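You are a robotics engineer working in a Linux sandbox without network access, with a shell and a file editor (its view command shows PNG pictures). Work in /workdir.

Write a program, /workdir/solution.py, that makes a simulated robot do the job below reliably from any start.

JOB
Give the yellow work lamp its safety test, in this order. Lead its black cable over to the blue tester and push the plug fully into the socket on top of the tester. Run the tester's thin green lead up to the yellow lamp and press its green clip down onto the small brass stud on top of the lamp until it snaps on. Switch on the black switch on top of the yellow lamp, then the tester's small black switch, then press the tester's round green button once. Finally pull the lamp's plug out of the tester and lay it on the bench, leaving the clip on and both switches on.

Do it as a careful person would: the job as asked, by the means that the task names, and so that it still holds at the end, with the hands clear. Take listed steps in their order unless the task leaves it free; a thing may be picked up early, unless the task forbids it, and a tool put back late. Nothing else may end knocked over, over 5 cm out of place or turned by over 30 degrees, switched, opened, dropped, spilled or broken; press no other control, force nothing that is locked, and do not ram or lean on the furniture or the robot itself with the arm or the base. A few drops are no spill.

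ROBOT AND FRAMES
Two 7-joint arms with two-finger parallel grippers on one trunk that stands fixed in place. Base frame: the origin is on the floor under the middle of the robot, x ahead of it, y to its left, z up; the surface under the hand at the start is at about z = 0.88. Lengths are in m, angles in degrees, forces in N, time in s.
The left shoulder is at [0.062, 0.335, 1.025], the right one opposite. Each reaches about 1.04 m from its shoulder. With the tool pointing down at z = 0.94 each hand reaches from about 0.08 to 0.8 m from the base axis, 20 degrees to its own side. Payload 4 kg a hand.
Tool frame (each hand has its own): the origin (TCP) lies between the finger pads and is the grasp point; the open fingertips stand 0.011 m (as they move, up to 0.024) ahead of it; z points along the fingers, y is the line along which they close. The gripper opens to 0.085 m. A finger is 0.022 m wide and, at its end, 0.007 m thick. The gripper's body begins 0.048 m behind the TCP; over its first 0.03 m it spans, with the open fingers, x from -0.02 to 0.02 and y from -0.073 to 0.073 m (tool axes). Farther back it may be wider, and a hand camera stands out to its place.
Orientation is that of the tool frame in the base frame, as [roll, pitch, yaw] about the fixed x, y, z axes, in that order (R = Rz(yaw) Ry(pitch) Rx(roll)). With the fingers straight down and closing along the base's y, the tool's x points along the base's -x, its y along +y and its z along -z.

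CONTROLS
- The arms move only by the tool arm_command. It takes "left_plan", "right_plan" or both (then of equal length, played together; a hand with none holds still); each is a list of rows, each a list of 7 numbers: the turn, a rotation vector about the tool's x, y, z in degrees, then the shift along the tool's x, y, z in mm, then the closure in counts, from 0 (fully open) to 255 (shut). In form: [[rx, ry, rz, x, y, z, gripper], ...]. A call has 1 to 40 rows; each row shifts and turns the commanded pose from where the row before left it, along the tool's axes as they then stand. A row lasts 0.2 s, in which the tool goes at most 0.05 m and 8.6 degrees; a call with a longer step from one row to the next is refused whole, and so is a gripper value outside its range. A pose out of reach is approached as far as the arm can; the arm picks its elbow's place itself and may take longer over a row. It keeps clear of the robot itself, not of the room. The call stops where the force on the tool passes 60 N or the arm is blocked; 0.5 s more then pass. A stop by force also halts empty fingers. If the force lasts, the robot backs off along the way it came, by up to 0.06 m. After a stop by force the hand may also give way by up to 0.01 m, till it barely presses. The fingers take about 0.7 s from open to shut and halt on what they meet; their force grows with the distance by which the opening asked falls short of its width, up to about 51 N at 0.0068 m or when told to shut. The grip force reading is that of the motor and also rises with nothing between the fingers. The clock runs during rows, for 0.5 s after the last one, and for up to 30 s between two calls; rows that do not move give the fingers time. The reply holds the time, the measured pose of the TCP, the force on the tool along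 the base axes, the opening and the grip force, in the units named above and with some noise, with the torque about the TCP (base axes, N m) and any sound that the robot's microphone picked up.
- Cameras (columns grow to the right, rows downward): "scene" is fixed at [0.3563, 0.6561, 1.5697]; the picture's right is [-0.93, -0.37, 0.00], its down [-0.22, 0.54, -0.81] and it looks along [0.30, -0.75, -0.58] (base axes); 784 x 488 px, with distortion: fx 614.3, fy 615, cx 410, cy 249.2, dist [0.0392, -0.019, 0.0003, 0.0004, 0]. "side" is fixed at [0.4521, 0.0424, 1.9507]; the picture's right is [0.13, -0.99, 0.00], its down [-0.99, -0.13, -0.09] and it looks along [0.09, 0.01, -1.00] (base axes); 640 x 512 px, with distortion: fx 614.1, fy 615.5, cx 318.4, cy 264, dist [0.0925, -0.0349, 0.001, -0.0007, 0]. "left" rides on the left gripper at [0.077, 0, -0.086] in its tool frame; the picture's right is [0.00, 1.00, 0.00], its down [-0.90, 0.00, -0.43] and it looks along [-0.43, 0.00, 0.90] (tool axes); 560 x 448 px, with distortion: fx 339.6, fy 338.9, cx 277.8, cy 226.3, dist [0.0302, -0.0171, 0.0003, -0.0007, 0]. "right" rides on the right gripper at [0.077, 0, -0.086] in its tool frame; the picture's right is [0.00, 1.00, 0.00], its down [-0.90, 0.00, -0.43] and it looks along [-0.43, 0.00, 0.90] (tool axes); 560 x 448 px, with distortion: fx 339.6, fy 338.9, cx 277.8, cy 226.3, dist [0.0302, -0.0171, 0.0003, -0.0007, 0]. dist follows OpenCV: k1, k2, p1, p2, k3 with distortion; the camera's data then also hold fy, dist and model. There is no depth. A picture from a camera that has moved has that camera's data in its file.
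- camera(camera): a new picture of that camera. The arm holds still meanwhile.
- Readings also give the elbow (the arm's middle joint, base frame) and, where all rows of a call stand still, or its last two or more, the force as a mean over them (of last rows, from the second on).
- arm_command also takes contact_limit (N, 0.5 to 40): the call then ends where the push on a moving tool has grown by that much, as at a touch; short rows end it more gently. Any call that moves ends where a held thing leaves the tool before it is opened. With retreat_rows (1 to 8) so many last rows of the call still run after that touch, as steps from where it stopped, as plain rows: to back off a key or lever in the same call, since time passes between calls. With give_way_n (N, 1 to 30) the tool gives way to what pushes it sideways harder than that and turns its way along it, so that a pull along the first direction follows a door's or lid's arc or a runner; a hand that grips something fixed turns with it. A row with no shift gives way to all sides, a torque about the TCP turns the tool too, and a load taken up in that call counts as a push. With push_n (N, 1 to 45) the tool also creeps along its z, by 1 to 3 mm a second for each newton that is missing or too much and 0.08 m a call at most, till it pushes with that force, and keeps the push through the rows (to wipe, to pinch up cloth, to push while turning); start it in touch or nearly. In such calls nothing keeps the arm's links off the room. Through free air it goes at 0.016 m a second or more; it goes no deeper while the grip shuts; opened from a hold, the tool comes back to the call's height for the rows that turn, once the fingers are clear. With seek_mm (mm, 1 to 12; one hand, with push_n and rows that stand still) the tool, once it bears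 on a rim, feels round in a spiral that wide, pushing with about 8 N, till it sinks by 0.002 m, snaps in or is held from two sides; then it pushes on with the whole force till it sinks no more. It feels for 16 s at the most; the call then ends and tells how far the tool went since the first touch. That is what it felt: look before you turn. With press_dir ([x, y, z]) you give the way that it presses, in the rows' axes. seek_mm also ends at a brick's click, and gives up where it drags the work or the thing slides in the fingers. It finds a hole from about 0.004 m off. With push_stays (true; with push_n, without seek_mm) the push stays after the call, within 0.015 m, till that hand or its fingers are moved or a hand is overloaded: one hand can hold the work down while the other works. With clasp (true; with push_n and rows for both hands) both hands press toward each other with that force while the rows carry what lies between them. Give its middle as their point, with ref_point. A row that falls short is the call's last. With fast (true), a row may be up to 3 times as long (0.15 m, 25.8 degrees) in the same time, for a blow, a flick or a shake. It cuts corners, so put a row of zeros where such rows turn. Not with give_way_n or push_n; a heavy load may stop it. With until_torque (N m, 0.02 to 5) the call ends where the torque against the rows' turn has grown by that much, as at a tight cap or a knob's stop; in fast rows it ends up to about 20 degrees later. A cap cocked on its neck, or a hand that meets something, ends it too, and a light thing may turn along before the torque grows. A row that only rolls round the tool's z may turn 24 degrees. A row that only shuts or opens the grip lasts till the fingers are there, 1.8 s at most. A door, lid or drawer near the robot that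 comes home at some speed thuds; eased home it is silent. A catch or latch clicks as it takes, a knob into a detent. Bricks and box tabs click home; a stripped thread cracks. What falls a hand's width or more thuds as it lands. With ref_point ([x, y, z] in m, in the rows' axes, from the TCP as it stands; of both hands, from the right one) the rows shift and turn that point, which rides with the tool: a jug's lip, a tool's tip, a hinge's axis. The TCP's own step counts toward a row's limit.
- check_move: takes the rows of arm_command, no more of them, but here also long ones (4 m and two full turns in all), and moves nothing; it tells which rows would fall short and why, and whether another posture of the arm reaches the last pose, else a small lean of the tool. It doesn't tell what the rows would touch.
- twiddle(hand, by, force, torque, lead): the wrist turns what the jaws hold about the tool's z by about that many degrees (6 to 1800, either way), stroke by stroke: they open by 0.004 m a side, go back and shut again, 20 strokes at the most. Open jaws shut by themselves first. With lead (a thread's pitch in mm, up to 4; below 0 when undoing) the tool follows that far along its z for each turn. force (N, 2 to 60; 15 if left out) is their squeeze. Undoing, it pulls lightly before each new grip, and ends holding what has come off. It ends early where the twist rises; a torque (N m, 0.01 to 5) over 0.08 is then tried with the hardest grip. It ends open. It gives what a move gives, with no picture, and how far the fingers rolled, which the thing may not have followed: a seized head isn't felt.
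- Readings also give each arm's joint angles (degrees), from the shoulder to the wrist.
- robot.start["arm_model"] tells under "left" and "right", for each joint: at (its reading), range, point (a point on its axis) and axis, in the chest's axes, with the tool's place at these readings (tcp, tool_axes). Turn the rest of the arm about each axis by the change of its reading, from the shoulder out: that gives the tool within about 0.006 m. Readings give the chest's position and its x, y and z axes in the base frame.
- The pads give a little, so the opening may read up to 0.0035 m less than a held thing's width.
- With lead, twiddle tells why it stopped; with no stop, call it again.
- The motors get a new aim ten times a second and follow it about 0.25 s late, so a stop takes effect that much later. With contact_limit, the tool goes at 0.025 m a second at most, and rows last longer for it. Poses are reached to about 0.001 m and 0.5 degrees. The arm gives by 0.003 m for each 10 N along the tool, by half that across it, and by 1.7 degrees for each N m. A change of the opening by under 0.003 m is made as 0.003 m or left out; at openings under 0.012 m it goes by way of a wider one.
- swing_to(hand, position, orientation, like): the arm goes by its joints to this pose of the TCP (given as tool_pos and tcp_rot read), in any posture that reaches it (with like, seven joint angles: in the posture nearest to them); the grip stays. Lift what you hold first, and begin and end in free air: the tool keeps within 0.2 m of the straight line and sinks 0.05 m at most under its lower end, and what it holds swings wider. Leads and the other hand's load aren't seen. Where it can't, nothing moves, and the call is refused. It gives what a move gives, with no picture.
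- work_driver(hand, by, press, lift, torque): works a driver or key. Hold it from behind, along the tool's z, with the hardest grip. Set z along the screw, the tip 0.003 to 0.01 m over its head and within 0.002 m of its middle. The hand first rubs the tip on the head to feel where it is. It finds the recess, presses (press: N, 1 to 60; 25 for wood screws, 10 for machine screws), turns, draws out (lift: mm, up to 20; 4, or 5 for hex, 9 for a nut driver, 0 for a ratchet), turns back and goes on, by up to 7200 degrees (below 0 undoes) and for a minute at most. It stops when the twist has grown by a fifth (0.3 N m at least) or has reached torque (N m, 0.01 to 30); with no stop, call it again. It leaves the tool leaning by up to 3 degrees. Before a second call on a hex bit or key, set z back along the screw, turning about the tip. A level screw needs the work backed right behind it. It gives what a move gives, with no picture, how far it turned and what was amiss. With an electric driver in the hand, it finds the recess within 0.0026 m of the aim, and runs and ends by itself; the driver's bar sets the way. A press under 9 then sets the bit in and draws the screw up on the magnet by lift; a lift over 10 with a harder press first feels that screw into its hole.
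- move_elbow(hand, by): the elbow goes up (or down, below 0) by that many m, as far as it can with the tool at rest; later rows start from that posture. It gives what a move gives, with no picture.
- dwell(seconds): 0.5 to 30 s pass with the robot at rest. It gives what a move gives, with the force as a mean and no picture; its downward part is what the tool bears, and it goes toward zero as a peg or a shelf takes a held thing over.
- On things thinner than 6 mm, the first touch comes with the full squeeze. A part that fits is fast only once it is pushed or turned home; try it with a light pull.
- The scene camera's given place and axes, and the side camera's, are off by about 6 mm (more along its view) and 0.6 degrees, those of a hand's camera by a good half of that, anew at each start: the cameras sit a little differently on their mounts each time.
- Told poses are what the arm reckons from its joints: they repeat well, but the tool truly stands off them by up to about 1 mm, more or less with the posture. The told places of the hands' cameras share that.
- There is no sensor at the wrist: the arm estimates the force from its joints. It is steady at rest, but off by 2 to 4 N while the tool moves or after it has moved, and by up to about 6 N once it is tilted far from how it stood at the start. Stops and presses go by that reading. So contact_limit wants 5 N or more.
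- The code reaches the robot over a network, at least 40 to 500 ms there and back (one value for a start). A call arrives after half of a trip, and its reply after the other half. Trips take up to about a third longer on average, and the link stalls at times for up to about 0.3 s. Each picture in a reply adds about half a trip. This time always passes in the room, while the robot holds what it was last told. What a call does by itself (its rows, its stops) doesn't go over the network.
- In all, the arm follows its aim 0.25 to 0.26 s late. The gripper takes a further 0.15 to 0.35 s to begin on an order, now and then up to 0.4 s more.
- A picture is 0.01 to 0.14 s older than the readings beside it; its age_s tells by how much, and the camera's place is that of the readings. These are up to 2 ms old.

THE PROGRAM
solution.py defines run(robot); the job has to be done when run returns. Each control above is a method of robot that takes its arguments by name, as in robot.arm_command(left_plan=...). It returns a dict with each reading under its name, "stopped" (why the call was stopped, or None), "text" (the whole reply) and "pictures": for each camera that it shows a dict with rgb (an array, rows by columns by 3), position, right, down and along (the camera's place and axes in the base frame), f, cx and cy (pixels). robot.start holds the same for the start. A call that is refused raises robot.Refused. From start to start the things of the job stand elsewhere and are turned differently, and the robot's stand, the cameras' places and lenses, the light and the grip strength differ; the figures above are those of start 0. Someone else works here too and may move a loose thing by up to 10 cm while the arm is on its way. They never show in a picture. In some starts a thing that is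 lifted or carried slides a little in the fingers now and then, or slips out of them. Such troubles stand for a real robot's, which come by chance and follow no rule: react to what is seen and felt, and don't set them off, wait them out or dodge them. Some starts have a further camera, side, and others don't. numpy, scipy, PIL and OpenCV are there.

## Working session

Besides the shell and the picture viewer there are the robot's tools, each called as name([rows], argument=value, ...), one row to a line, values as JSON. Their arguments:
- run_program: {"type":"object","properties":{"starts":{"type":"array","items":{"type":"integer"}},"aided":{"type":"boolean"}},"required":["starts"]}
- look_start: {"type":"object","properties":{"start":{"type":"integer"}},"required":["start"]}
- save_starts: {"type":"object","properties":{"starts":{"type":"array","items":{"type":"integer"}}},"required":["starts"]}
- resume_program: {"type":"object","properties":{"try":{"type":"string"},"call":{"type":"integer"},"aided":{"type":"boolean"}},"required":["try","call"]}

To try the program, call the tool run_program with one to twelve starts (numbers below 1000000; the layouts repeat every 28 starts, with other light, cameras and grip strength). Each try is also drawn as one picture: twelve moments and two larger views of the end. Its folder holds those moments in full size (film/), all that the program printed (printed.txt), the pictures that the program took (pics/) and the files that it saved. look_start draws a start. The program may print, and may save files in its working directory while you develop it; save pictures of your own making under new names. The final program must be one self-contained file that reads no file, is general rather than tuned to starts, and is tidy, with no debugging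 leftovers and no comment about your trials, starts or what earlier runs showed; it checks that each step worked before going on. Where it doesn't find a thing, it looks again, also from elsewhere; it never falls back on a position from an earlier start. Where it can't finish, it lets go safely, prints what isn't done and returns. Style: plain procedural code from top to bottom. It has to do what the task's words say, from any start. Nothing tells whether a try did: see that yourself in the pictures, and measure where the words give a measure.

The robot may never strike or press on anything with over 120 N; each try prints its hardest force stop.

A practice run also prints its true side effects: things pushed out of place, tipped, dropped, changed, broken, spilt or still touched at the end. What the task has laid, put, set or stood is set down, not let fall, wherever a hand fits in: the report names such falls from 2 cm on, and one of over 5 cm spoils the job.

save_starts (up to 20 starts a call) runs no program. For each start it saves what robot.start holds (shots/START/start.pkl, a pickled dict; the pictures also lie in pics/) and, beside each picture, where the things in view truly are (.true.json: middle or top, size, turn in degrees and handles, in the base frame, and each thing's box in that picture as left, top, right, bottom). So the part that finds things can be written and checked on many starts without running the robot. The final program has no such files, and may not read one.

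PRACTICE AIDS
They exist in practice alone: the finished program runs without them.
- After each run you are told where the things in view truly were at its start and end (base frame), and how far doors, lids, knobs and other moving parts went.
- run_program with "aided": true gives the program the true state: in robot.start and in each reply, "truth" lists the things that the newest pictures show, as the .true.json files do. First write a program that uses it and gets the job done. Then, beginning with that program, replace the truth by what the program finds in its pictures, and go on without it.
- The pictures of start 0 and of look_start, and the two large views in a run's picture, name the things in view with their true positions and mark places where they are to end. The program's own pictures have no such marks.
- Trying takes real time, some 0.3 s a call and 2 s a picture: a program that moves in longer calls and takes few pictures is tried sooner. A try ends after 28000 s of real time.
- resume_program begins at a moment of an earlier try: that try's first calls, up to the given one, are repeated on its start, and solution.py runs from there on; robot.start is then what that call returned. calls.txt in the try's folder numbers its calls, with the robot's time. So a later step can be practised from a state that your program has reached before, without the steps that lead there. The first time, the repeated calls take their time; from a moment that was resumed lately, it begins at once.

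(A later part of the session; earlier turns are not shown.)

```bash
cd /workdir; cat dev/parts/00_head.py dev/parts/10_geometry.py dev/parts/20_arm.py dev/parts/30_room.py
```

```text
"""Safety test of the yellow work lamp, for a robot with two arms.

All lengths are in metres, angles in degrees and forces in newtons. Poses are 4 x 4 matrices in the base frame.
"""
import itertools
import math

import cv2
import numpy as np
from scipy.optimize import least_squares
from scipy.spatial.distance import cdist
from scipy.spatial.transform import Rotation

HANDS = ("left", "right")
UP = np.array([0.0, 0.0, 1.0])
BENCH_Z = 0.88
OPEN = 0.085
WRIST_TO_TCP = 0.3095
CAMERA_PLACE = np.array([0.077, 0.0, -0.086])
CAMERA_SIGHT = np.array([-0.34, 0.0, 0.94])

# The tester's frame lies on the bench under its socket; the tester is bolted to the bench.
FIXTURES = {
    "tester": ((-0.082, -0.062, 0.0), (0.082, 0.202, 0.061)),
    "plate": ((-0.1, -0.08, 0.0), (0.1, 0.222, 0.008)),
    "socket": ((-0.043, -0.043, 0.0), (0.043, 0.043, 0.097)),
    "tester switch": ((-0.05, 0.15, 0.0), (-0.01, 0.17, 0.082)),
    "button": ((-0.043, 0.092, 0.0), (-0.017, 0.118, 0.07)),
    "wall": ((0.335, -2.0, 0.0), (0.6, 1.0, 1.0)),
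    "shelf": ((0.095, -2.0, 0.515), (0.6, 0.72, 0.8)),
    "free outlet": ((0.295, 0.247, 0.112), (0.4, 0.343, 0.208)),
    "tester's outlet": ((0.265, -0.025, 0.09), (0.4, 0.075, 0.208)),
    "lamp's outlet": ((0.265, 0.515, 0.09), (0.4, 0.615, 0.208)),
    "heat gun": ((-0.125, -0.48, 0.0), (0.2, -0.345, 0.37)),
    "heat gun's lead": ((0.15, -0.42, 0.0), (0.4, -0.165, 0.26)),
}

# A lamp's frame lies on the bench under its middle; x points to the stud, y to its back.
LAMP_PARTS = {
    "head": ((-0.061, -0.026, 0.0), (0.061, 0.026, 0.17)),
    "yoke": ((-0.08, -0.016, 0.0), (0.08, 0.016, 0.135)),
    "foot": ((-0.07, -0.052, 0.0), (0.07, 0.052, 0.014)),
    "switch": ((-0.008, -0.016, 0.17), (0.008, 0.016, 0.193)),
}

# The plug's frame lies in the middle of its body; the pins point along -z and the cable leaves along -y.
PLUG_HALF = np.array([0.0177, 0.0197, 0.0134])
PIN_TIPS = np.array([[-0.0095, 0, -0.031], [0.0095, 0, -0.031]])

# Places in the frames of the tester and of the lamp.
SOCKET = np.array([0.0, 0.0, 0.097])
PLUG_HOME = np.array([0.0, 0.0, 0.109])
BUTTON = np.array([-0.03, 0.105, 0.068])
DISPLAY = np.array([0.04, 0.125, 0.062])
TESTER_PIVOT = np.array([-0.03, 0.16, 0.061])
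LEAD_START = np.array([-0.05, 0.21, 0.03])
LAMP_PIVOT = np.array([0.0, 0.0, 0.171])
STUD = np.array([0.04, 0.0, 0.172])
CLIP_HOME = np.array([0.04, 0.0, 0.191])

# Poses of the left hand for a look over the whole bench (position, heading, tilt); the right hand mirrors them.
SURVEY = (((0.45, 0.23, 1.19), 80, 15), ((0.45, 0.2, 1.21), 0, 10),
          ((0.5, 0.19, 1.25), -30, 35), ((0.45, 0.25, 1.27), -10, 52))

known = {}


# ---------------------------------------------------------------- geometry

def unit(vector):
    vector = np.asarray(vector, float)
    return vector / np.maximum(np.linalg.norm(vector, axis=-1, keepdims=True), 1e-12)


def wrapped(degrees):
    return (degrees + 180.0) % 360.0 - 180.0


def bearing(vector):
    """Compass angle of a vector's horizontal part, in degrees."""
    return np.degrees(np.arctan2(vector[..., 1], vector[..., 0]))


def level(degrees):
    """The horizontal unit vector with this bearing."""
    return np.array([math.cos(math.radians(degrees)), math.sin(math.radians(degrees)), 0.0])


def angle_between(first, second):
    return np.degrees(np.arccos(np.clip(np.sum(unit(first) * unit(second), axis=-1), -1, 1)))


def turn(axis, degrees):
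    return Rotation.from_rotvec(unit(axis) * math.radians(degrees)).as_matrix()


def frame(rotation=np.eye(3), position=(0, 0, 0)):
    pose = np.eye(4)
    pose[:3, :3] = rotation
    pose[:3, 3] = position
    return pose


def small_move(six):
    """The pose made of a shift (m) and a rotation vector (rad)."""
    return frame(Rotation.from_rotvec(six[3:]).as_matrix(), six[:3])


def shifted(pose, by):
    return frame(position=by) @ pose


def backed(pose, distance):
    """A tool pose drawn back along its fingers."""
    return pose @ frame(position=(0, 0, -distance))


def placed(pose, points):
    return np.asarray(points, float) @ pose[:3, :3].T + pose[:3, 3]


def inverse(pose):
    return frame(pose[:3, :3].T, -pose[:3, :3].T @ pose[:3, 3])


def turn_between(first, second):
    trace = np.sum(first[..., :3, :3] * second[..., :3, :3], axis=(-2, -1))
    return np.degrees(np.arccos(np.clip((trace - 1) / 2, -1, 1)))


def distance_between(first, second):
    return np.linalg.norm(first[..., :3, 3] - second[..., :3, 3], axis=-1)


def tool_pose(position, heading, tilt, roll=0.0):
    """Fingers leaning by tilt toward heading; with no roll the camera is on the upper side."""
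    down = np.diag([1.0, -1.0, -1.0])
    return frame(turn(UP, heading) @ turn([0, 1, 0], -tilt) @ down @ turn(UP, roll), position)


def between(first, second, shares):
    """Poses on the straight way from first to second; both may be stacks of poses."""
    first, second = np.broadcast_arrays(first, second)
    spin = Rotation.from_matrix(np.swapaxes(first[..., :3, :3], -1, -2) @ second[..., :3, :3]).as_rotvec()
    poses = []
    for share in shares:
        pose = first + share * (second - first)
        pose[..., :3, :3] = first[..., :3, :3] @ Rotation.from_rotvec(spin * share).as_matrix()
        poses.append(pose)
    return poses


def box(pose, low, high):
    """An obstacle: a box between two corners given in the axes of pose."""
    low, high = np.array(low, float), np.array(high, float)
    return inverse(pose @ frame(position=(low + high) / 2)), (high - low) / 2


def box_distance(obstacle, points):
    to_box, half = obstacle
    beyond = np.abs(placed(to_box, points)) - half
    return np.linalg.norm(np.maximum(beyond, 0), axis=-1) + np.minimum(beyond.max(axis=-1), 0)


# ---------------------------------------------------------------- model of the arms

def arm_chain(hand, angles):
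    """Tool poses, joint points and joint axes for a stack of joint angles."""
    model = known["model"][hand]
    count = len(angles)
    rotation, origin = np.tile(np.eye(3), (count, 1, 1)), np.tile(known["chest"], (count, 1))
    points, axes = np.empty((count, 7, 3)), np.empty((count, 7, 3))
    for joint in range(7):
        point, axis = np.array(model["point"][joint]), unit(model["axis"][joint])
        points[:, joint], axes[:, joint] = rotation @ point + origin, rotation @ axis
        angle = np.radians(angles[:, joint] - model["at"][joint])[:, None, None]
        skew = np.cross(np.eye(3), axis)
        rotation = rotation @ (np.eye(3) + np.sin(angle) * skew + (1 - np.cos(angle)) * (skew @ skew))
        origin = points[:, joint] - rotation @ point
    tool = np.tile(np.eye(4), (count, 1, 1))
    tool[:, :3, :3] = rotation @ unit(model["tool_axes"]).T
    tool[:, :3, 3] = rotation @ model["tcp"] + origin
    return tool, points, axes


def jacobian(tool, points, axes):
    return np.concatenate([np.cross(axes, tool[:, None, :3, 3] - points), axes], axis=2).transpose(0, 2, 1)


def pose_error(tool, goal):
    spin = goal[:, :3, :3] @ tool[:, :3, :3].transpose(0, 2, 1)
    return np.hstack([goal[:, :3, 3] - tool[:, :3, 3], Rotation.from_matrix(spin).as_rotvec()])


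def step_joints(hand, angles, goal, rounds):
    """Joint angles nearer to the goal poses by the least joint motion, as the arm chooses them."""
    for _ in range(rounds):
        tool, points, axes = arm_chain(hand, angles)
        slope = jacobian(tool, points, axes)
        pull = np.linalg.solve(slope @ slope.transpose(0, 2, 1) + 1e-4 * np.eye(6), pose_error(tool, goal)[..., None])
        change = np.degrees(slope.transpose(0, 2, 1) @ pull)[..., 0]
        angles = angles + change / np.maximum(1, np.abs(change).max(axis=1, keepdims=True) / 25)
    return angles


def elbow_up(hand, goal):
    """Joint angles for a stack of tool poses, with the elbow above the line from shoulder to wrist."""
    _, points, _ = arm_chain(hand, np.zeros((1, 7)))
    upper, fore = np.linalg.norm(points[0, 3] - points[0, 1]), np.linalg.norm(points[0, 5] - points[0, 3])
    line = goal[:, :3, 3] - WRIST_TO_TCP * goal[:, :3, 2] - points[0, 1]
    span = np.clip(np.linalg.norm(line, axis=1), 0.2, upper + fore - 0.004)
    angles = np.zeros((len(goal), 7))
    angles[:, 0] = -bearing(line) if hand == "left" else bearing(line)
    angles[:, 1] = angle_between(line, UP) - np.degrees(np.arccos((upper**2 + span**2 - fore**2) / (2 * upper * span)))
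    angles[:, 3] = 180 - np.degrees(np.arccos((upper**2 + fore**2 - span**2) / (2 * upper * fore)))
    angles[:, 5] = 45.0
    for _ in range(12):
        tool, points, axes = arm_chain(hand, angles)
        wrist = axes[:, 4:].transpose(0, 2, 1)
        normal = wrist.transpose(0, 2, 1) @ wrist + 0.02 * np.eye(3)
        change = np.degrees(np.linalg.solve(normal, wrist.transpose(0, 2, 1) @ pose_error(tool, goal)[:, 3:, None]))
        angles[:, 4:] += np.clip(change[..., 0], -35, 35)
    return step_joints(hand, angles, goal, 5)


def elbow_aside(points):
    """How far the elbow stands off the upright plane through shoulder and wrist."""
    return np.abs(np.sum((points[:, 3] - points[:, 1]) * unit(np.cross(points[:, 5] - points[:, 1], UP)), axis=1))


def tip_reach(width):
    """How far the fingertips stand ahead of the TCP at this opening."""
    return 0.024 - 0.013 * (width / OPEN) ** 2.3


def hand_balls(width):
    """Balls (x, y, z, radius) in the tool frame that cover the hand at this opening."""
    tip, half = tip_reach(width), width / 2
    finger = [(x, half + 0.004, tip - back, 0.004) for x in (-0.007, 0.007) for back in (0.004, 0.016, 0.03)]
    finger += [(0, half + 0.013, tip - 0.036, 0.014), (0, 0.5 * half + 0.028, tip - 0.058, 0.02),
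               (0, 0.25 * half + 0.042, -0.07, 0.021), (0.06, 0.027, -0.172, 0.034), (-0.048, 0.01, -0.1, 0.021)]
    body = [(0, 0, -0.075, 0.032), (0, 0, -0.11, 0.042), (0.083, 0, -0.098, 0.025), (-0.048, 0, -0.125, 0.027)]
    body += [(0, 0, z, 0.048) for z in (-0.15, -0.19, -0.23, -0.27)]
    return np.array(finger + [(x, -y, z, radius) for x, y, z, radius in finger] + body)


def arm_balls(tool, points, width, load=None):
    """Centres and radii of balls that cover hand, load and arm, for stacks of postures."""
    balls = hand_balls(width) if load is None else np.vstack([hand_balls(width), load])
    centres = [balls[:, :3] @ tool[:, :3, :3].transpose(0, 2, 1) + tool[:, None, :3, 3]]
    radii = [balls[:, 3]]
    for first, last, sizes in ((1, 3, (0.055, 0.05, 0.05, 0.05, 0.055, 0.07)), (3, 5, (0.06, 0.047, 0.045, 0.05, 0.06))):
        share = np.linspace(0, 1, len(sizes) + 1)[1:, None]
        centres.append(points[:, None, first] * (1 - share) + points[:, None, last] * share)
        radii.append(sizes)
    return np.concatenate(centres, axis=1), np.concatenate(radii)


# ---------------------------------------------------------------- what the arms must keep off

def named_boxes():
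    """Boxes round the furniture and round the things found so far, with some room to spare."""
    boxes = {"bench": box(frame(), (0.24, -2, 0.7), (1.2, 0.7, BENCH_Z)),
             "trunk": box(frame(), (-0.2, -0.42, 0.7), (0.17, 0.42, 0.9))}
    if "tester" in known:
        for name, (low, high) in FIXTURES.items():
            boxes[name] = box(known["tester"], low, high)
    for name in ("lamp", "other lamp"):
        if name in known:
            spare = 0.0 if name == "lamp" else 0.012
            for part, (low, high) in LAMP_PARTS.items():
                boxes[f"{name} {part}"] = box(known[name], np.array(low) - spare, np.array(high) + spare)
    if "clip" in known:
        boxes["clip"] = box(known["clip"], (-0.014, -0.014, -0.017), (0.014, 0.014, 0.019))
    if "plug" in known:
        boxes["plug"] = box(known["plug"], -PLUG_HALF - 0.002, PLUG_HALF + 0.002)
    return boxes


def obstacles(leave_out=()):
    return [obstacle for name, obstacle in named_boxes().items() if name not in leave_out]


def boxes_of(*words):
    return [obstacle for name, obstacle in named_boxes().items() if name.endswith(words)]


def room_at(points, boxes):
    return np.min([box_distance(obstacle, points) for obstacle in boxes], axis=0)


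def clearance(hand, angles, width, load=None, leave_out=()):
    """Least room between the arm and anything else for a stack of postures; negative past a joint's limit."""
    tool, points, _ = arm_chain(hand, angles)
    centres, radii = arm_balls(tool, points, width, load)
    room = (room_at(centres, obstacles(leave_out)) - radii).min(axis=1)
    if "other arm" not in leave_out:
        other = other_hand(hand)
        other_tool, other_points, _ = arm_chain(other, joints(other)[None])
        other_centres, other_radii = arm_balls(other_tool, other_points, OPEN)
        big = other_radii > 0.012
        gaps = cdist(centres.reshape(-1, 3), other_centres[0, big]) - other_radii[big]
        room = np.minimum(room, (gaps.min(axis=1).reshape(len(angles), -1) - radii).min(axis=1) - 0.025)
    limits = np.array(known["model"][hand]["range"]) + [3, -3]
    limits[3, 0] = 16.0
    outside = ((angles < limits[:, 0]) | (angles > limits[:, 1])).any(axis=1)
    return np.where(outside, -1.0, room)


def awkwardness(hand, poses, width, load=None, leave_out=()):
    """A cost for each of these tool poses with the elbow up; infinite where it is blocked or out of reach."""
    cost = np.full(len(poses), np.inf)
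    wrist = poses[:, :3, 3] - WRIST_TO_TCP * poses[:, :3, 2]
    near = np.flatnonzero((np.linalg.norm(wrist - shoulder(hand), axis=1) < 0.725) & (poses[:, 2, 2] < 0.05))
    if len(near):
        angles = elbow_up(hand, poses[near])
        room = clearance(hand, angles, width, load, leave_out)
        fine = np.abs(pose_error(arm_chain(hand, angles)[0], poses[near])).max(axis=1) < 0.001
        fine &= (np.abs(angles[:, 5]) > 12) & (room > 0.001)
        strains = [1 - room / 0.025, 1.5 - angles[:, 3] / 35, angles[:, 3] / 15 - 7.3, np.abs(angles[:, 4]) / 50 - 0.7,
                   np.minimum(1.8 - angles[:, 5] / 22, 1.9), np.abs(angles[:, 6]) / 50 - 2]
        cost[near[fine]] = (np.maximum(strains, 0) ** 2).sum(axis=0)[fine]
    return cost


def effort(hand, poses):
    """A cost for the leverage that an upright push or pull at these tool poses has on shoulder and wrist."""
    reach = np.linalg.norm(poses[:, :2, 3] - shoulder(hand)[:2], axis=1)
    return (reach / 0.6) ** 4 + 4 * (1 - poses[:, 2, 2] ** 2) ** 2


def trace(hand, routes, width, load=None, leave_out=()):
    """Plays routes (lists of poses from the present one on) on the model; gives a cost each, infinite if blocked."""
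    routes = np.asarray(routes)
    angles = np.tile(joints(hand), (len(routes), 1))
    first = arm_chain(hand, angles[:1])[0][0]
    least = min(0.001, clearance(hand, angles[:1], width, load, leave_out)[0] - 0.001)
    cost, alive, behind = np.zeros(len(routes)), np.arange(len(routes)), np.tile(first, (len(routes), 1, 1))
    for leg in range(routes.shape[1]):
        error = pose_error(behind, routes[:, leg])
        length = np.linalg.norm(error[:, :3], axis=1) + 0.15 * np.linalg.norm(error[:, 3:], axis=1)
        steps = int(length[alive].max() / 0.02) + 1
        for goal in between(behind, routes[:, leg], np.arange(1, steps + 1) / steps):
            moved = step_joints(hand, angles[alive], goal[alive], 3)
            room = clearance(hand, moved, width, load, leave_out)
            tool, points, _ = arm_chain(hand, moved)
            fine = np.abs(pose_error(tool, goal[alive])).max(axis=1) < 0.002
            swing = np.abs(moved - angles[alive]).max(axis=1)
            cramped = np.clip(1 - room / 0.04, 0, 1) ** 2 + np.clip(1 - moved[:, 3] / 30, 0, 1)
            cramped += np.clip(1 - np.abs(moved[:, 5]) / 25, 0, 1) + (elbow_aside(points) / 0.25) ** 2
            cost[alive] += length[alive] / steps * (1 + 6 * cramped) + 0.002 * swing
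            angles[alive] = moved
            alive = alive[fine & (room > least) & (swing < 25)]
            if not len(alive):
                return np.full(len(routes), np.inf)
        behind = routes[:, leg]
    return np.where(np.isin(np.arange(len(routes)), alive), cost, np.inf)


def detours(hand, goal, count, spread):
    """Routes to goal over two poses on the way, scattered round the straight way and round the joints' way."""
    start, random = aim(hand), known["random"]
    shares = np.array([[1 / 3], [2 / 3]])
    by_joints = arm_chain(hand, joints(hand) * (1 - shares) + elbow_up(hand, goal[None]) * shares)[0]
    ways = [np.array(between(start, goal, shares[:, 0])), by_joints]
    routes = [[*way, goal] for way in ways]
    for index in range(count):
        size = spread * random.uniform(0.15, 1)
        common = random.normal(0, 0.08, 3) + [-0.03, 0, 0.08]
        vias = []
        for via, end in zip(ways[index % 2], (start, goal)):
            near_end = via[:3, 3] + random.uniform(0, 1) * (end[:3, 3] - via[:3, 3])
            spin = Rotation.from_rotvec(size * random.normal(0, 0.25, 3)).as_matrix()
            vias.append(frame(spin @ via[:3, :3], near_end + size * (common + random.normal(0, 0.04, 3))))
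        routes.append([*vias, goal])
    return np.array(routes)
```

```bash
cd /workdir; cat dev/parts/40_motion.py dev/parts/60_find.py
```

```text
# ---------------------------------------------------------------- moving the arms

def other_hand(hand):
    return HANDS[hand == "left"]


def shoulder(hand):
    return np.array(known["model"][hand]["point"][1]) + known["chest"]


def joints(hand):
    return np.array(known["reading"][f"{hand}_joint angles"], float)


def measured(hand):
    reading = known["reading"]
    rotation = Rotation.from_euler("xyz", reading[f"{hand}_tcp_rot"], degrees=True).as_matrix()
    return frame(rotation, reading[f"{hand}_tool_pos"])


def aim(hand):
    """The pose that the hand was last told to take."""
    return known["aim"][hand]


def force(hand):
    return np.array(known["reading"][f"{hand}_wrist_force"], float)


def opening(hand):
    return known["reading"][f"{hand}_width"]


def call(control, **arguments):
    """Uses one of the robot's controls and keeps the readings and the sounds of its reply."""
    reply = getattr(known["robot"], control)(**arguments)
    known["sounds"] += [line for line in reply["text"].splitlines() if line.startswith("heard")]
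    if control != "camera":
        known["reading"] = reply
    return reply


def listen():
    known["sounds"] = []


def heard(sound):
    """Whether there was such a sound since listening began."""
    return any(sound in line for line in known["sounds"])


def plan_of(hand, rows):
    return {f"{hand}_plan": [[float(value) for value in row] + [known["closure"][hand]] for row in rows]}


def send(hand, rows, **options):
    """Plays rows on one hand; tells whether they ran to their end."""
    for first in range(0, len(rows), 40):
        call("arm_command", **plan_of(hand, rows[first:first + 40]), **options)
        if known["reading"]["stopped"] or "push_n" in options:
            known["aim"][hand] = measured(hand)
            return not known["reading"]["stopped"]
    return True


def rows_along(start, poses, pace):
    rows = []
    for goal in poses:
        shift = goal[:3, 3] - start[:3, 3]
        spin = Rotation.from_matrix(start[:3, :3].T @ goal[:3, :3]).as_rotvec(degrees=True)
        count = int(max(np.linalg.norm(shift) / pace, np.linalg.norm(spin) / min(8.0, 300 * pace))) + 1
        for pose in between(start, goal, np.arange(count) / count):
            rows.append(np.r_[spin / count, 1000 * pose[:3, :3].T @ shift / count])
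        start = goal
    return rows


def move(hand, *poses, pace=0.035, **options):
    """Straight moves through these poses, at pace metres a row; tells whether nothing stopped them."""
    rows = rows_along(aim(hand), poses, pace)
    known["aim"][hand] = poses[-1]
    return send(hand, rows + [np.zeros(6)], **options)


def move_both(goals):
    """Straight moves of both hands at once, well above the bench."""
    rows = {hand: rows_along(aim(hand), [goals[hand]], 0.04) for hand in HANDS}
    count = max(map(len, rows.values())) + 1
    plans = [plan_of(hand, rows[hand] + [np.zeros(6)] * (count - len(rows[hand]))) for hand in HANDS]
    call("arm_command", **plans[0], **plans[1])
    known["aim"] = {hand: measured(hand) if known["reading"]["stopped"] else goals[hand] for hand in HANDS}


def off_aim(hand):
    return distance_between(aim(hand), measured(hand)) > 0.003 or turn_between(aim(hand), measured(hand)) > 1.5


def forget_strain(hand):
    """In free air: lets the arm catch up with its aim, or else makes the aim agree with the arm."""
    if off_aim(hand):
        send(hand, [np.zeros(6)] * 3)
    if off_aim(hand):
        known["aim"][hand] = measured(hand)


def settle_at(hand, goal, pace=0.015):
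    """Moves to a pose in free air and takes out what the arm misses it by."""
    move(hand, goal, pace=pace)
    for _ in range(2):
        if distance_between(goal, measured(hand)) < 0.0009 and turn_between(goal, measured(hand)) < 0.9:
            break
        move(hand, between(aim(hand), aim(hand) @ inverse(measured(hand)) @ goal, [0.75])[0])


def want_fingers(hand, width):
    """Sets the opening that the next rows ask for."""
    known["closure"][hand] = int(np.clip(round(255 * (1 - width / OPEN)), 0, 255))


def set_fingers(hand, width):
    want_fingers(hand, width)
    send(hand, [np.zeros(6)])


def press(hand, push, rows=7, **options):
    """Pushes straight down with this force."""
    down = -aim(hand)[2, :3]
    send(hand, [np.zeros(6)] * rows, push_n=push, press_dir=down.tolist(), **options)


def press_till_snap(hand, pushes):
    """Presses harder and harder till something snaps in, then eases off; tells whether it did."""
    for push in pushes:
        if not heard("snap"):
            press(hand, push)
    if not heard("snap") and force(hand)[2] > 38:
        send(hand, [np.r_[0, 0, 0, -aim(hand)[2, :3]]] * 5 + [np.zeros(6)] * 2)
    press(hand, 2, rows=5)
    return heard("snap")


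def raise_elbow(hand):
    ideal = arm_chain(hand, elbow_up(hand, aim(hand)[None]))[1][0, 3]
    elbow = np.array(known["reading"][f"{hand}_elbow"])
    if np.linalg.norm(ideal - elbow) > 0.06 and ideal[2] - elbow[2] > 0.005:
        try:
            call("move_elbow", hand=hand, by=float(ideal[2] - elbow[2]))
        except known["robot"].Refused:
            return


def travel(hand, goal, load=None, leave_out=(), pace=0.04, extra_cost=None):
    """Takes the hand to a pose by a way that is clear of everything known; tells whether it got there."""
    forget_strain(hand)
    width = max(opening(hand), OPEN * (1 - known["closure"][hand] / 255))
    for count, spread in ((40, 0.7), (200, 1.3), (400, 1.8)):
        routes = detours(hand, goal, count, spread)
        cost = trace(hand, routes, width, load, leave_out)
        if extra_cost:
            cost = cost + [extra_cost(route) for route in routes]
        if np.isfinite(cost.min()):
            if not move(hand, *routes[np.argmin(cost)], pace=pace):
                return False
            raise_elbow(hand)
            forget_strain(hand)
            if 0.003 < distance_between(goal, aim(hand)) < 0.03:
                move(hand, goal, pace=0.01)
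            return distance_between(goal, measured(hand)) < 0.008
    return False


def mirrored(hand, position, heading, tilt):
    """A pose of the left hand, or its mirror image for the right one."""
    side = 1 if hand == "left" else -1
    return tool_pose(np.array(position) * [1, side, 1], side * heading, tilt)


def rest_pose(hand):
    return mirrored(hand, (0.42, 0.36, 1.27), 0, 35)


def swing_to_rest(hand):
    """Swings a hand that is well above the bench to its rest, in the posture with the elbow up."""
    goal = rest_pose(hand)
    call("swing_to", hand=hand, position=goal[:3, 3].tolist(), like=elbow_up(hand, goal[None])[0].tolist(),
         orientation=Rotation.from_matrix(goal[:3, :3]).as_euler("xyz", degrees=True).tolist())
    known["aim"][hand] = measured(hand)


def park(hand):
    """Takes an empty hand back to its rest."""
    goal = rest_pose(hand)
    if (distance_between(aim(hand), goal) > 0.01 or turn_between(aim(hand), goal) > 3) and not travel(hand, goal):
        return False
    if np.abs(joints(hand) - elbow_up(hand, goal[None])[0]).max() > 20:
        swing_to_rest(hand)
    return True


# ---------------------------------------------------------------- finding the things

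# A shape is its colour, its convex parts, and the height in its own frame under which its outline is not used.
SHAPES = {
    "tester": ("blue", [rounded_box((0.0835, 0.132, 0.03), 0.0095, (0, 0.0685, 0.0304))], 0.045),
    "lamp": ("yellow", [rounded_box((0.06, 0.025, 0.03), 0.008, (0, 0, 0.1397))], 0.155),
    "switch": ("black", [rounded_box((0.0057, 0.0037, 0.01), 0.0016, (0, 0, 0.01))], -1),
    "plug": ("black", [rounded_box(PLUG_HALF, 0.006),
                       rod((0, 1, 0), ((0, -0.019, 0.001), 0.0054), ((0, -0.034, 0.001), 0.0054))], -1),
    "clip": ("green", [rod(UP, ((0, 0, -0.012), 0.0113), ((0, 0, 0.0144), 0.01), ((0, 0, 0.017), 0.008)),
                       rod((0, 1, 0), ((0, -0.01, -0.0103), 0.0037), ((0, -0.02, -0.0103), 0.0037))], -1),
}
ON_BENCH = (0.01, 0.01, 0.0002, 0.1, 0.1, 6)


def survey(shift=0.0):
    """Both hands look over the bench from several poses, and so do the fixed cameras."""
    for hand in HANDS:
        want_fingers(hand, OPEN)
        if not park(hand):
            return
    views = [take_picture(camera) for camera in known["fixed cameras"]]
    for position, heading, tilt in SURVEY:
        move_both({hand: mirrored(hand, np.array(position) + [shift, 0, 0], heading, tilt) for hand in HANDS})
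        views += [take_picture(hand) for hand in HANDS]
    move_both({hand: rest_pose(hand) for hand in HANDS})
    for hand in HANDS:
        if hand not in known["mount error"]:
            calibrate(hand, [view for view in views if view["camera"] == hand])
    known["survey"] = views
    find_lamp(views)
    for place in likely_places(views, "red", [BENCH_Z + 0.165], (0.116, 0.048)):
        known["other lamp"] = shifted(place, -0.165 * UP)


def patch(view, image, middle, radius):
    """An image's values on a level square round a point, with their places and distances from it."""
    steps = np.arange(-radius, radius, 0.0004)
    points = grid(middle[0] + steps, middle[1] + steps, middle[2])
    pixels = project(view, points)
    clear = in_picture(view, pixels).all() and not hidden(view["pose"][:3, 3], middle, view["screens"])
    return sample(image, pixels), points, np.linalg.norm(points - middle, axis=-1) if clear else None


def find_tester():
    """Places the tester by the outline of its case and then by the two holes of its socket."""
    views = [view for view in known["survey"] if view["camera"] in HANDS]
    for place in likely_places(known["survey"], "blue", [BENCH_Z + 0.06], (0.26, 0.16)):
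        for yaw in (-90, 90):
            pose = place @ frame(turn(UP, yaw)) @ frame(position=(0, -0.0685, -0.06))
            pose, share = fit(views, SHAPES["tester"], pose, ON_BENCH)
            middles = []
            for view in views:
                black, points, away = patch(view, tone(view, "black"), placed(pose, SOCKET), 0.018)
                if away is not None:
                    holes = np.clip(black + 0.3, 0, 1) * (away < 0.018)
                    if 100 < holes.sum() < 500:
                        middles.append(np.average(points.reshape(-1, 3), axis=0, weights=holes.ravel()))
            if share > 0.3 and len(middles) >= 2:
                known["tester"] = frame(pose[:3, :3], np.median(middles, axis=0) - SOCKET)
                return True
    return False


def stud_evidence(views, lamp):
    """Above zero where the pictures show a dark spot at the stud's place on the lamp, below where they show none."""
    evidence = 0.0
    for view in views:
        bright, _, away = patch(view, view["rgb"][..., :2].sum(axis=-1), placed(lamp, STUD), 0.016)
        green = patch(view, tone(view, "green"), placed(lamp, STUD), 0.008)[0]
        if away is not None and green.max() < 0.5:
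            contrast = 1 - bright[away < 0.004].mean() / np.median(bright[(away > 0.013) & (away < 0.016)])
            evidence += np.clip(contrast - 0.08, -0.08, 0.15)
    return evidence


def face_lamp(views):
    """Turns the lamp's frame round if the stud is at its other end."""
    turned = known["lamp"] @ frame(turn(UP, 180))
    if not known["clip is on"] and stud_evidence(views, turned) > stud_evidence(views, known["lamp"]) + 0.04:
        known["lamp"] = turned


def find_lamp(views):
    near = [view for view in views if view["camera"] in HANDS]
    for place in likely_places(views, "yellow", [BENCH_Z + 0.165], (0.116, 0.048)):
        pose, share = fit(near, SHAPES["lamp"], shifted(place, -0.165 * UP), ON_BENCH, (25, 16, 12, 8, 5, 3, 2))
        if share > 0.3:
            sides = (pose, pose @ frame(turn(UP, 180)))
            known["lamp"] = min(sides, key=lambda side: turn_between(side, known.get("lamp", pose)))
            face_lamp(near)
            return True
    return False


def look_at(hand, target, distance, wish, load=None, leave_out=(), unseen=()):
    """A picture of target from a free pose; wish gives a cost for the direction from target to the camera."""
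    poses = np.array([viewing_pose(target, distance, heading, tilt)
                      for heading in range(-135, 136, 15) for tilt in range(10, 61, 10)])
    cameras = poses[:, :3, :3] @ CAMERA_PLACE + poses[:, :3, 3]
    cost = 2 * awkwardness(hand, poses, OPEN if load is None else opening(hand), load, leave_out)
    cost += wish(unit(cameras - target)) + distance_between(poses, aim(hand)) + turn_between(poses, aim(hand)) / 150
    rim = target + 0.02 * np.array([level(degrees) for degrees in range(0, 360, 60)])
    screens = obstacles(leave_out + unseen)
    for index in np.flatnonzero(np.isfinite(cost)):
        cost[index] += 4 * hidden(cameras[index], rim, screens).mean()
    for index in np.argsort(cost)[:3]:
        if np.isfinite(cost[index]) and travel(hand, poses[index], load, leave_out):
            return take_picture(hand)
    return None


def from_above(directions):
    return (angle_between(directions, UP) / 25) ** 2


def nearer_hand(target):
    return min(HANDS, key=lambda hand: np.linalg.norm(target - shoulder(hand)))


def check_lamp(hand, load=None, leave_out=()):
    """Looks at the lamp from above and places it anew, wherever it now stands."""
    for _ in range(3):
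        before = known["lamp"]
        view = look_at(hand, placed(before, LAMP_PIVOT), 0.22, from_above, load, leave_out, ("lamp switch", "clip"))
        if view is None:
            return None
        pose, share = fit([view], SHAPES["lamp"], before, ON_BENCH, (25, 12, 8, 5, 3, 2))
        if share > 0.5 and distance_between(pose, before) < 0.02:
            known["lamp"] = pose
            face_lamp([view])
            return view
        find_lamp([view]) or find_lamp([view] + [take_picture(camera) for camera in known["fixed cameras"] + [other_hand(hand)]])
    return None


def resting_poses(name, position):
    """Ways in which the plug or the clip may lie here, each with a handicap for how seldom it does."""
    if name == "plug":
        leans = [(turn((1, 0, 0), tilt), 0.0) for tilt in (0, 20, 40, 70, -25, -70)]
        leans += [(turn((0, 1, 0), roll), 0.03) for roll in (-90, 90)]
    else:
        leans = [(np.eye(3), 0.0)] + [(turn((0, 1, 0), 90) @ turn(UP, roll), 0.03) for roll in range(0, 360, 60)]
    return [(frame(turn(UP, yaw) @ lean, position), handicap) for lean, handicap in leans for yaw in range(0, 360, 20)]


def contrast(views, shape, pose):
    """A rough measure of how well a shape covers its colour and no more."""
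    colour, parts, _ = shape
    total = 0.0
    for view in views:
        points, normals = outline(view, parts, pose, 4.0)
        if len(points):
            pixels = project(view, placed(pose, points))[:, None] + np.array([-4, 4])[:, None] * normals[:, None]
            inside, outside = np.clip(sample(tone(view, colour), pixels), 0, 1).mean(axis=0)
            total += inside - 0.5 * outside
    return total


def pose_in(views, name, position):
    """The pose of the plug or the clip near a position, and the share of its outline that fits."""
    shape = SHAPES[name]
    ball = (shape[0], [rounded_box(np.full(3, 0.0205 if name == "plug" else 0.013), 0.0205 if name == "plug" else 0.013)], -1)
    middle = fit(views, ball, frame(position=position), (0.01, 0.01, 0.01, 0, 0, 0), (24, 16, 12))[0][:3, 3]
    guesses = sorted(resting_poses(name, middle), key=lambda guess: guess[1] - contrast(views, shape, guess[0]))
    fits = [fit(views, shape, pose, (0.005, 0.005, 0.005, 12, 8, 12)) + (handicap,) for pose, handicap in guesses[:10]]
    pose, share, _ = max(fits, key=lambda entry: entry[1] - entry[2])
    if name == "plug":
        lowest = [placed(side, np.vstack([PIN_TIPS, *shape[1]]))[:, 2].min() for side in (pose, pose @ frame(turn((0, 1, 0), 180)))]
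        if lowest[0] < BENCH_Z - 0.005 or abs(lowest[1] - BENCH_Z) < abs(lowest[0] - BENCH_Z) - 0.006:
            pose = pose @ frame(turn((0, 1, 0), 180))
    return pose, share


def cable_near(views, middle):
    """Points round a place that are black in all of these views, and not for a known thing: a cable."""
    steps = np.arange(-0.06, 0.061, 0.003)
    heights = np.arange(max(BENCH_Z + 0.003, middle[2] - 0.03), middle[2] + 0.07, 0.003)
    points = np.array([grid(middle[0] + steps, middle[1] + steps, height) for height in heights])
    dark = boxes_of("plate", "foot", "yoke", "switch", "plug")
    black = len(views) > 1
    for view in views:
        pixels = project(view, points.reshape(len(heights), -1, 3))
        black = black & (sample(cv2.dilate(tone(view, "black"), np.ones((3, 3))), pixels) > 0.5)
    points = points.reshape(len(heights), -1, 3)[black]
    for view in views:
        origin = view["pose"][:3, 3]
        points = points[~hidden(origin, origin + 3 * (points - origin), view["screens"] + dark)]
    return points


def places_for(name, views, count):
    """Where these views suggest the plug or the clip: on the bench, on the tester, in the socket or on the lamp."""
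    size, heights = (0.036, (0.018, 0.031, 0.08, 0.109)) if name == "plug" else (0.022, (0.016, 0.076, 0.19))
    solids = boxes_of("head", "foot", "yoke", "plate", "tester", "socket", "button", "outlet", "gun", "wall")
    places = likely_places(views, SHAPES[name][0], BENCH_Z + np.array(heights), (size, size), count, solids)
    return [place[:3, 3] for place in places if np.linalg.norm(place[:3, 3] - placed(known["tester"], BUTTON)) > 0.03]


def look_closely(name, place, least_share):
    """Places the plug or the clip from two close views of a place; tells whether it is there."""
    hand = nearer_hand(place)
    want_fingers(hand, OPEN)
    if distance_between(aim(other_hand(hand)), frame(position=place)) < 0.35:
        park(other_hand(hand))
    first = look_at(hand, place, 0.2, from_above)
    if first is None:
        return False
    sight = first["pose"][:3, 3] - place
    second = look_at(hand, place, 0.2, lambda ways: (np.maximum(42 - angle_between(ways, sight), 0) / 12) ** 2)
    views = [view for view in (first, second) if view]
    for near in places_for(name, views, 2):
        pose, share = pose_in(views, name, near)
        if share > least_share and room_at(pose[:3, 3], obstacles()) > 0.005:
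            known[name] = pose
            known["cable"] = cable_near(views, pose[:3, 3])
            return True
    return False


def find_loose(name):
    """Finds the plug or the clip: where it was last, else by the views of the whole bench, else by new ones."""
    least_share = 0.62 if name == "plug" else 0.5
    if name in known and look_closely(name, known.pop(name)[:3, 3], least_share):
        return True
    for shift in (None, 0.0, 0.05):
        if shift is not None:
            survey(shift)
            least_share -= 0.07
        if any(look_closely(name, place, least_share) for place in places_for(name, known["survey"], 4)[:3]):
            return True
    return False


def switch_is_on(view, pivot):
    off, on = (fit([view], SHAPES["switch"], pivot @ frame(turn((1, 0, 0), lean)), (0.001,) * 3 + (2,) * 3, (4, 2))[1]
               for lean in (30, -30))
    return on > max(off, 0.2)
```

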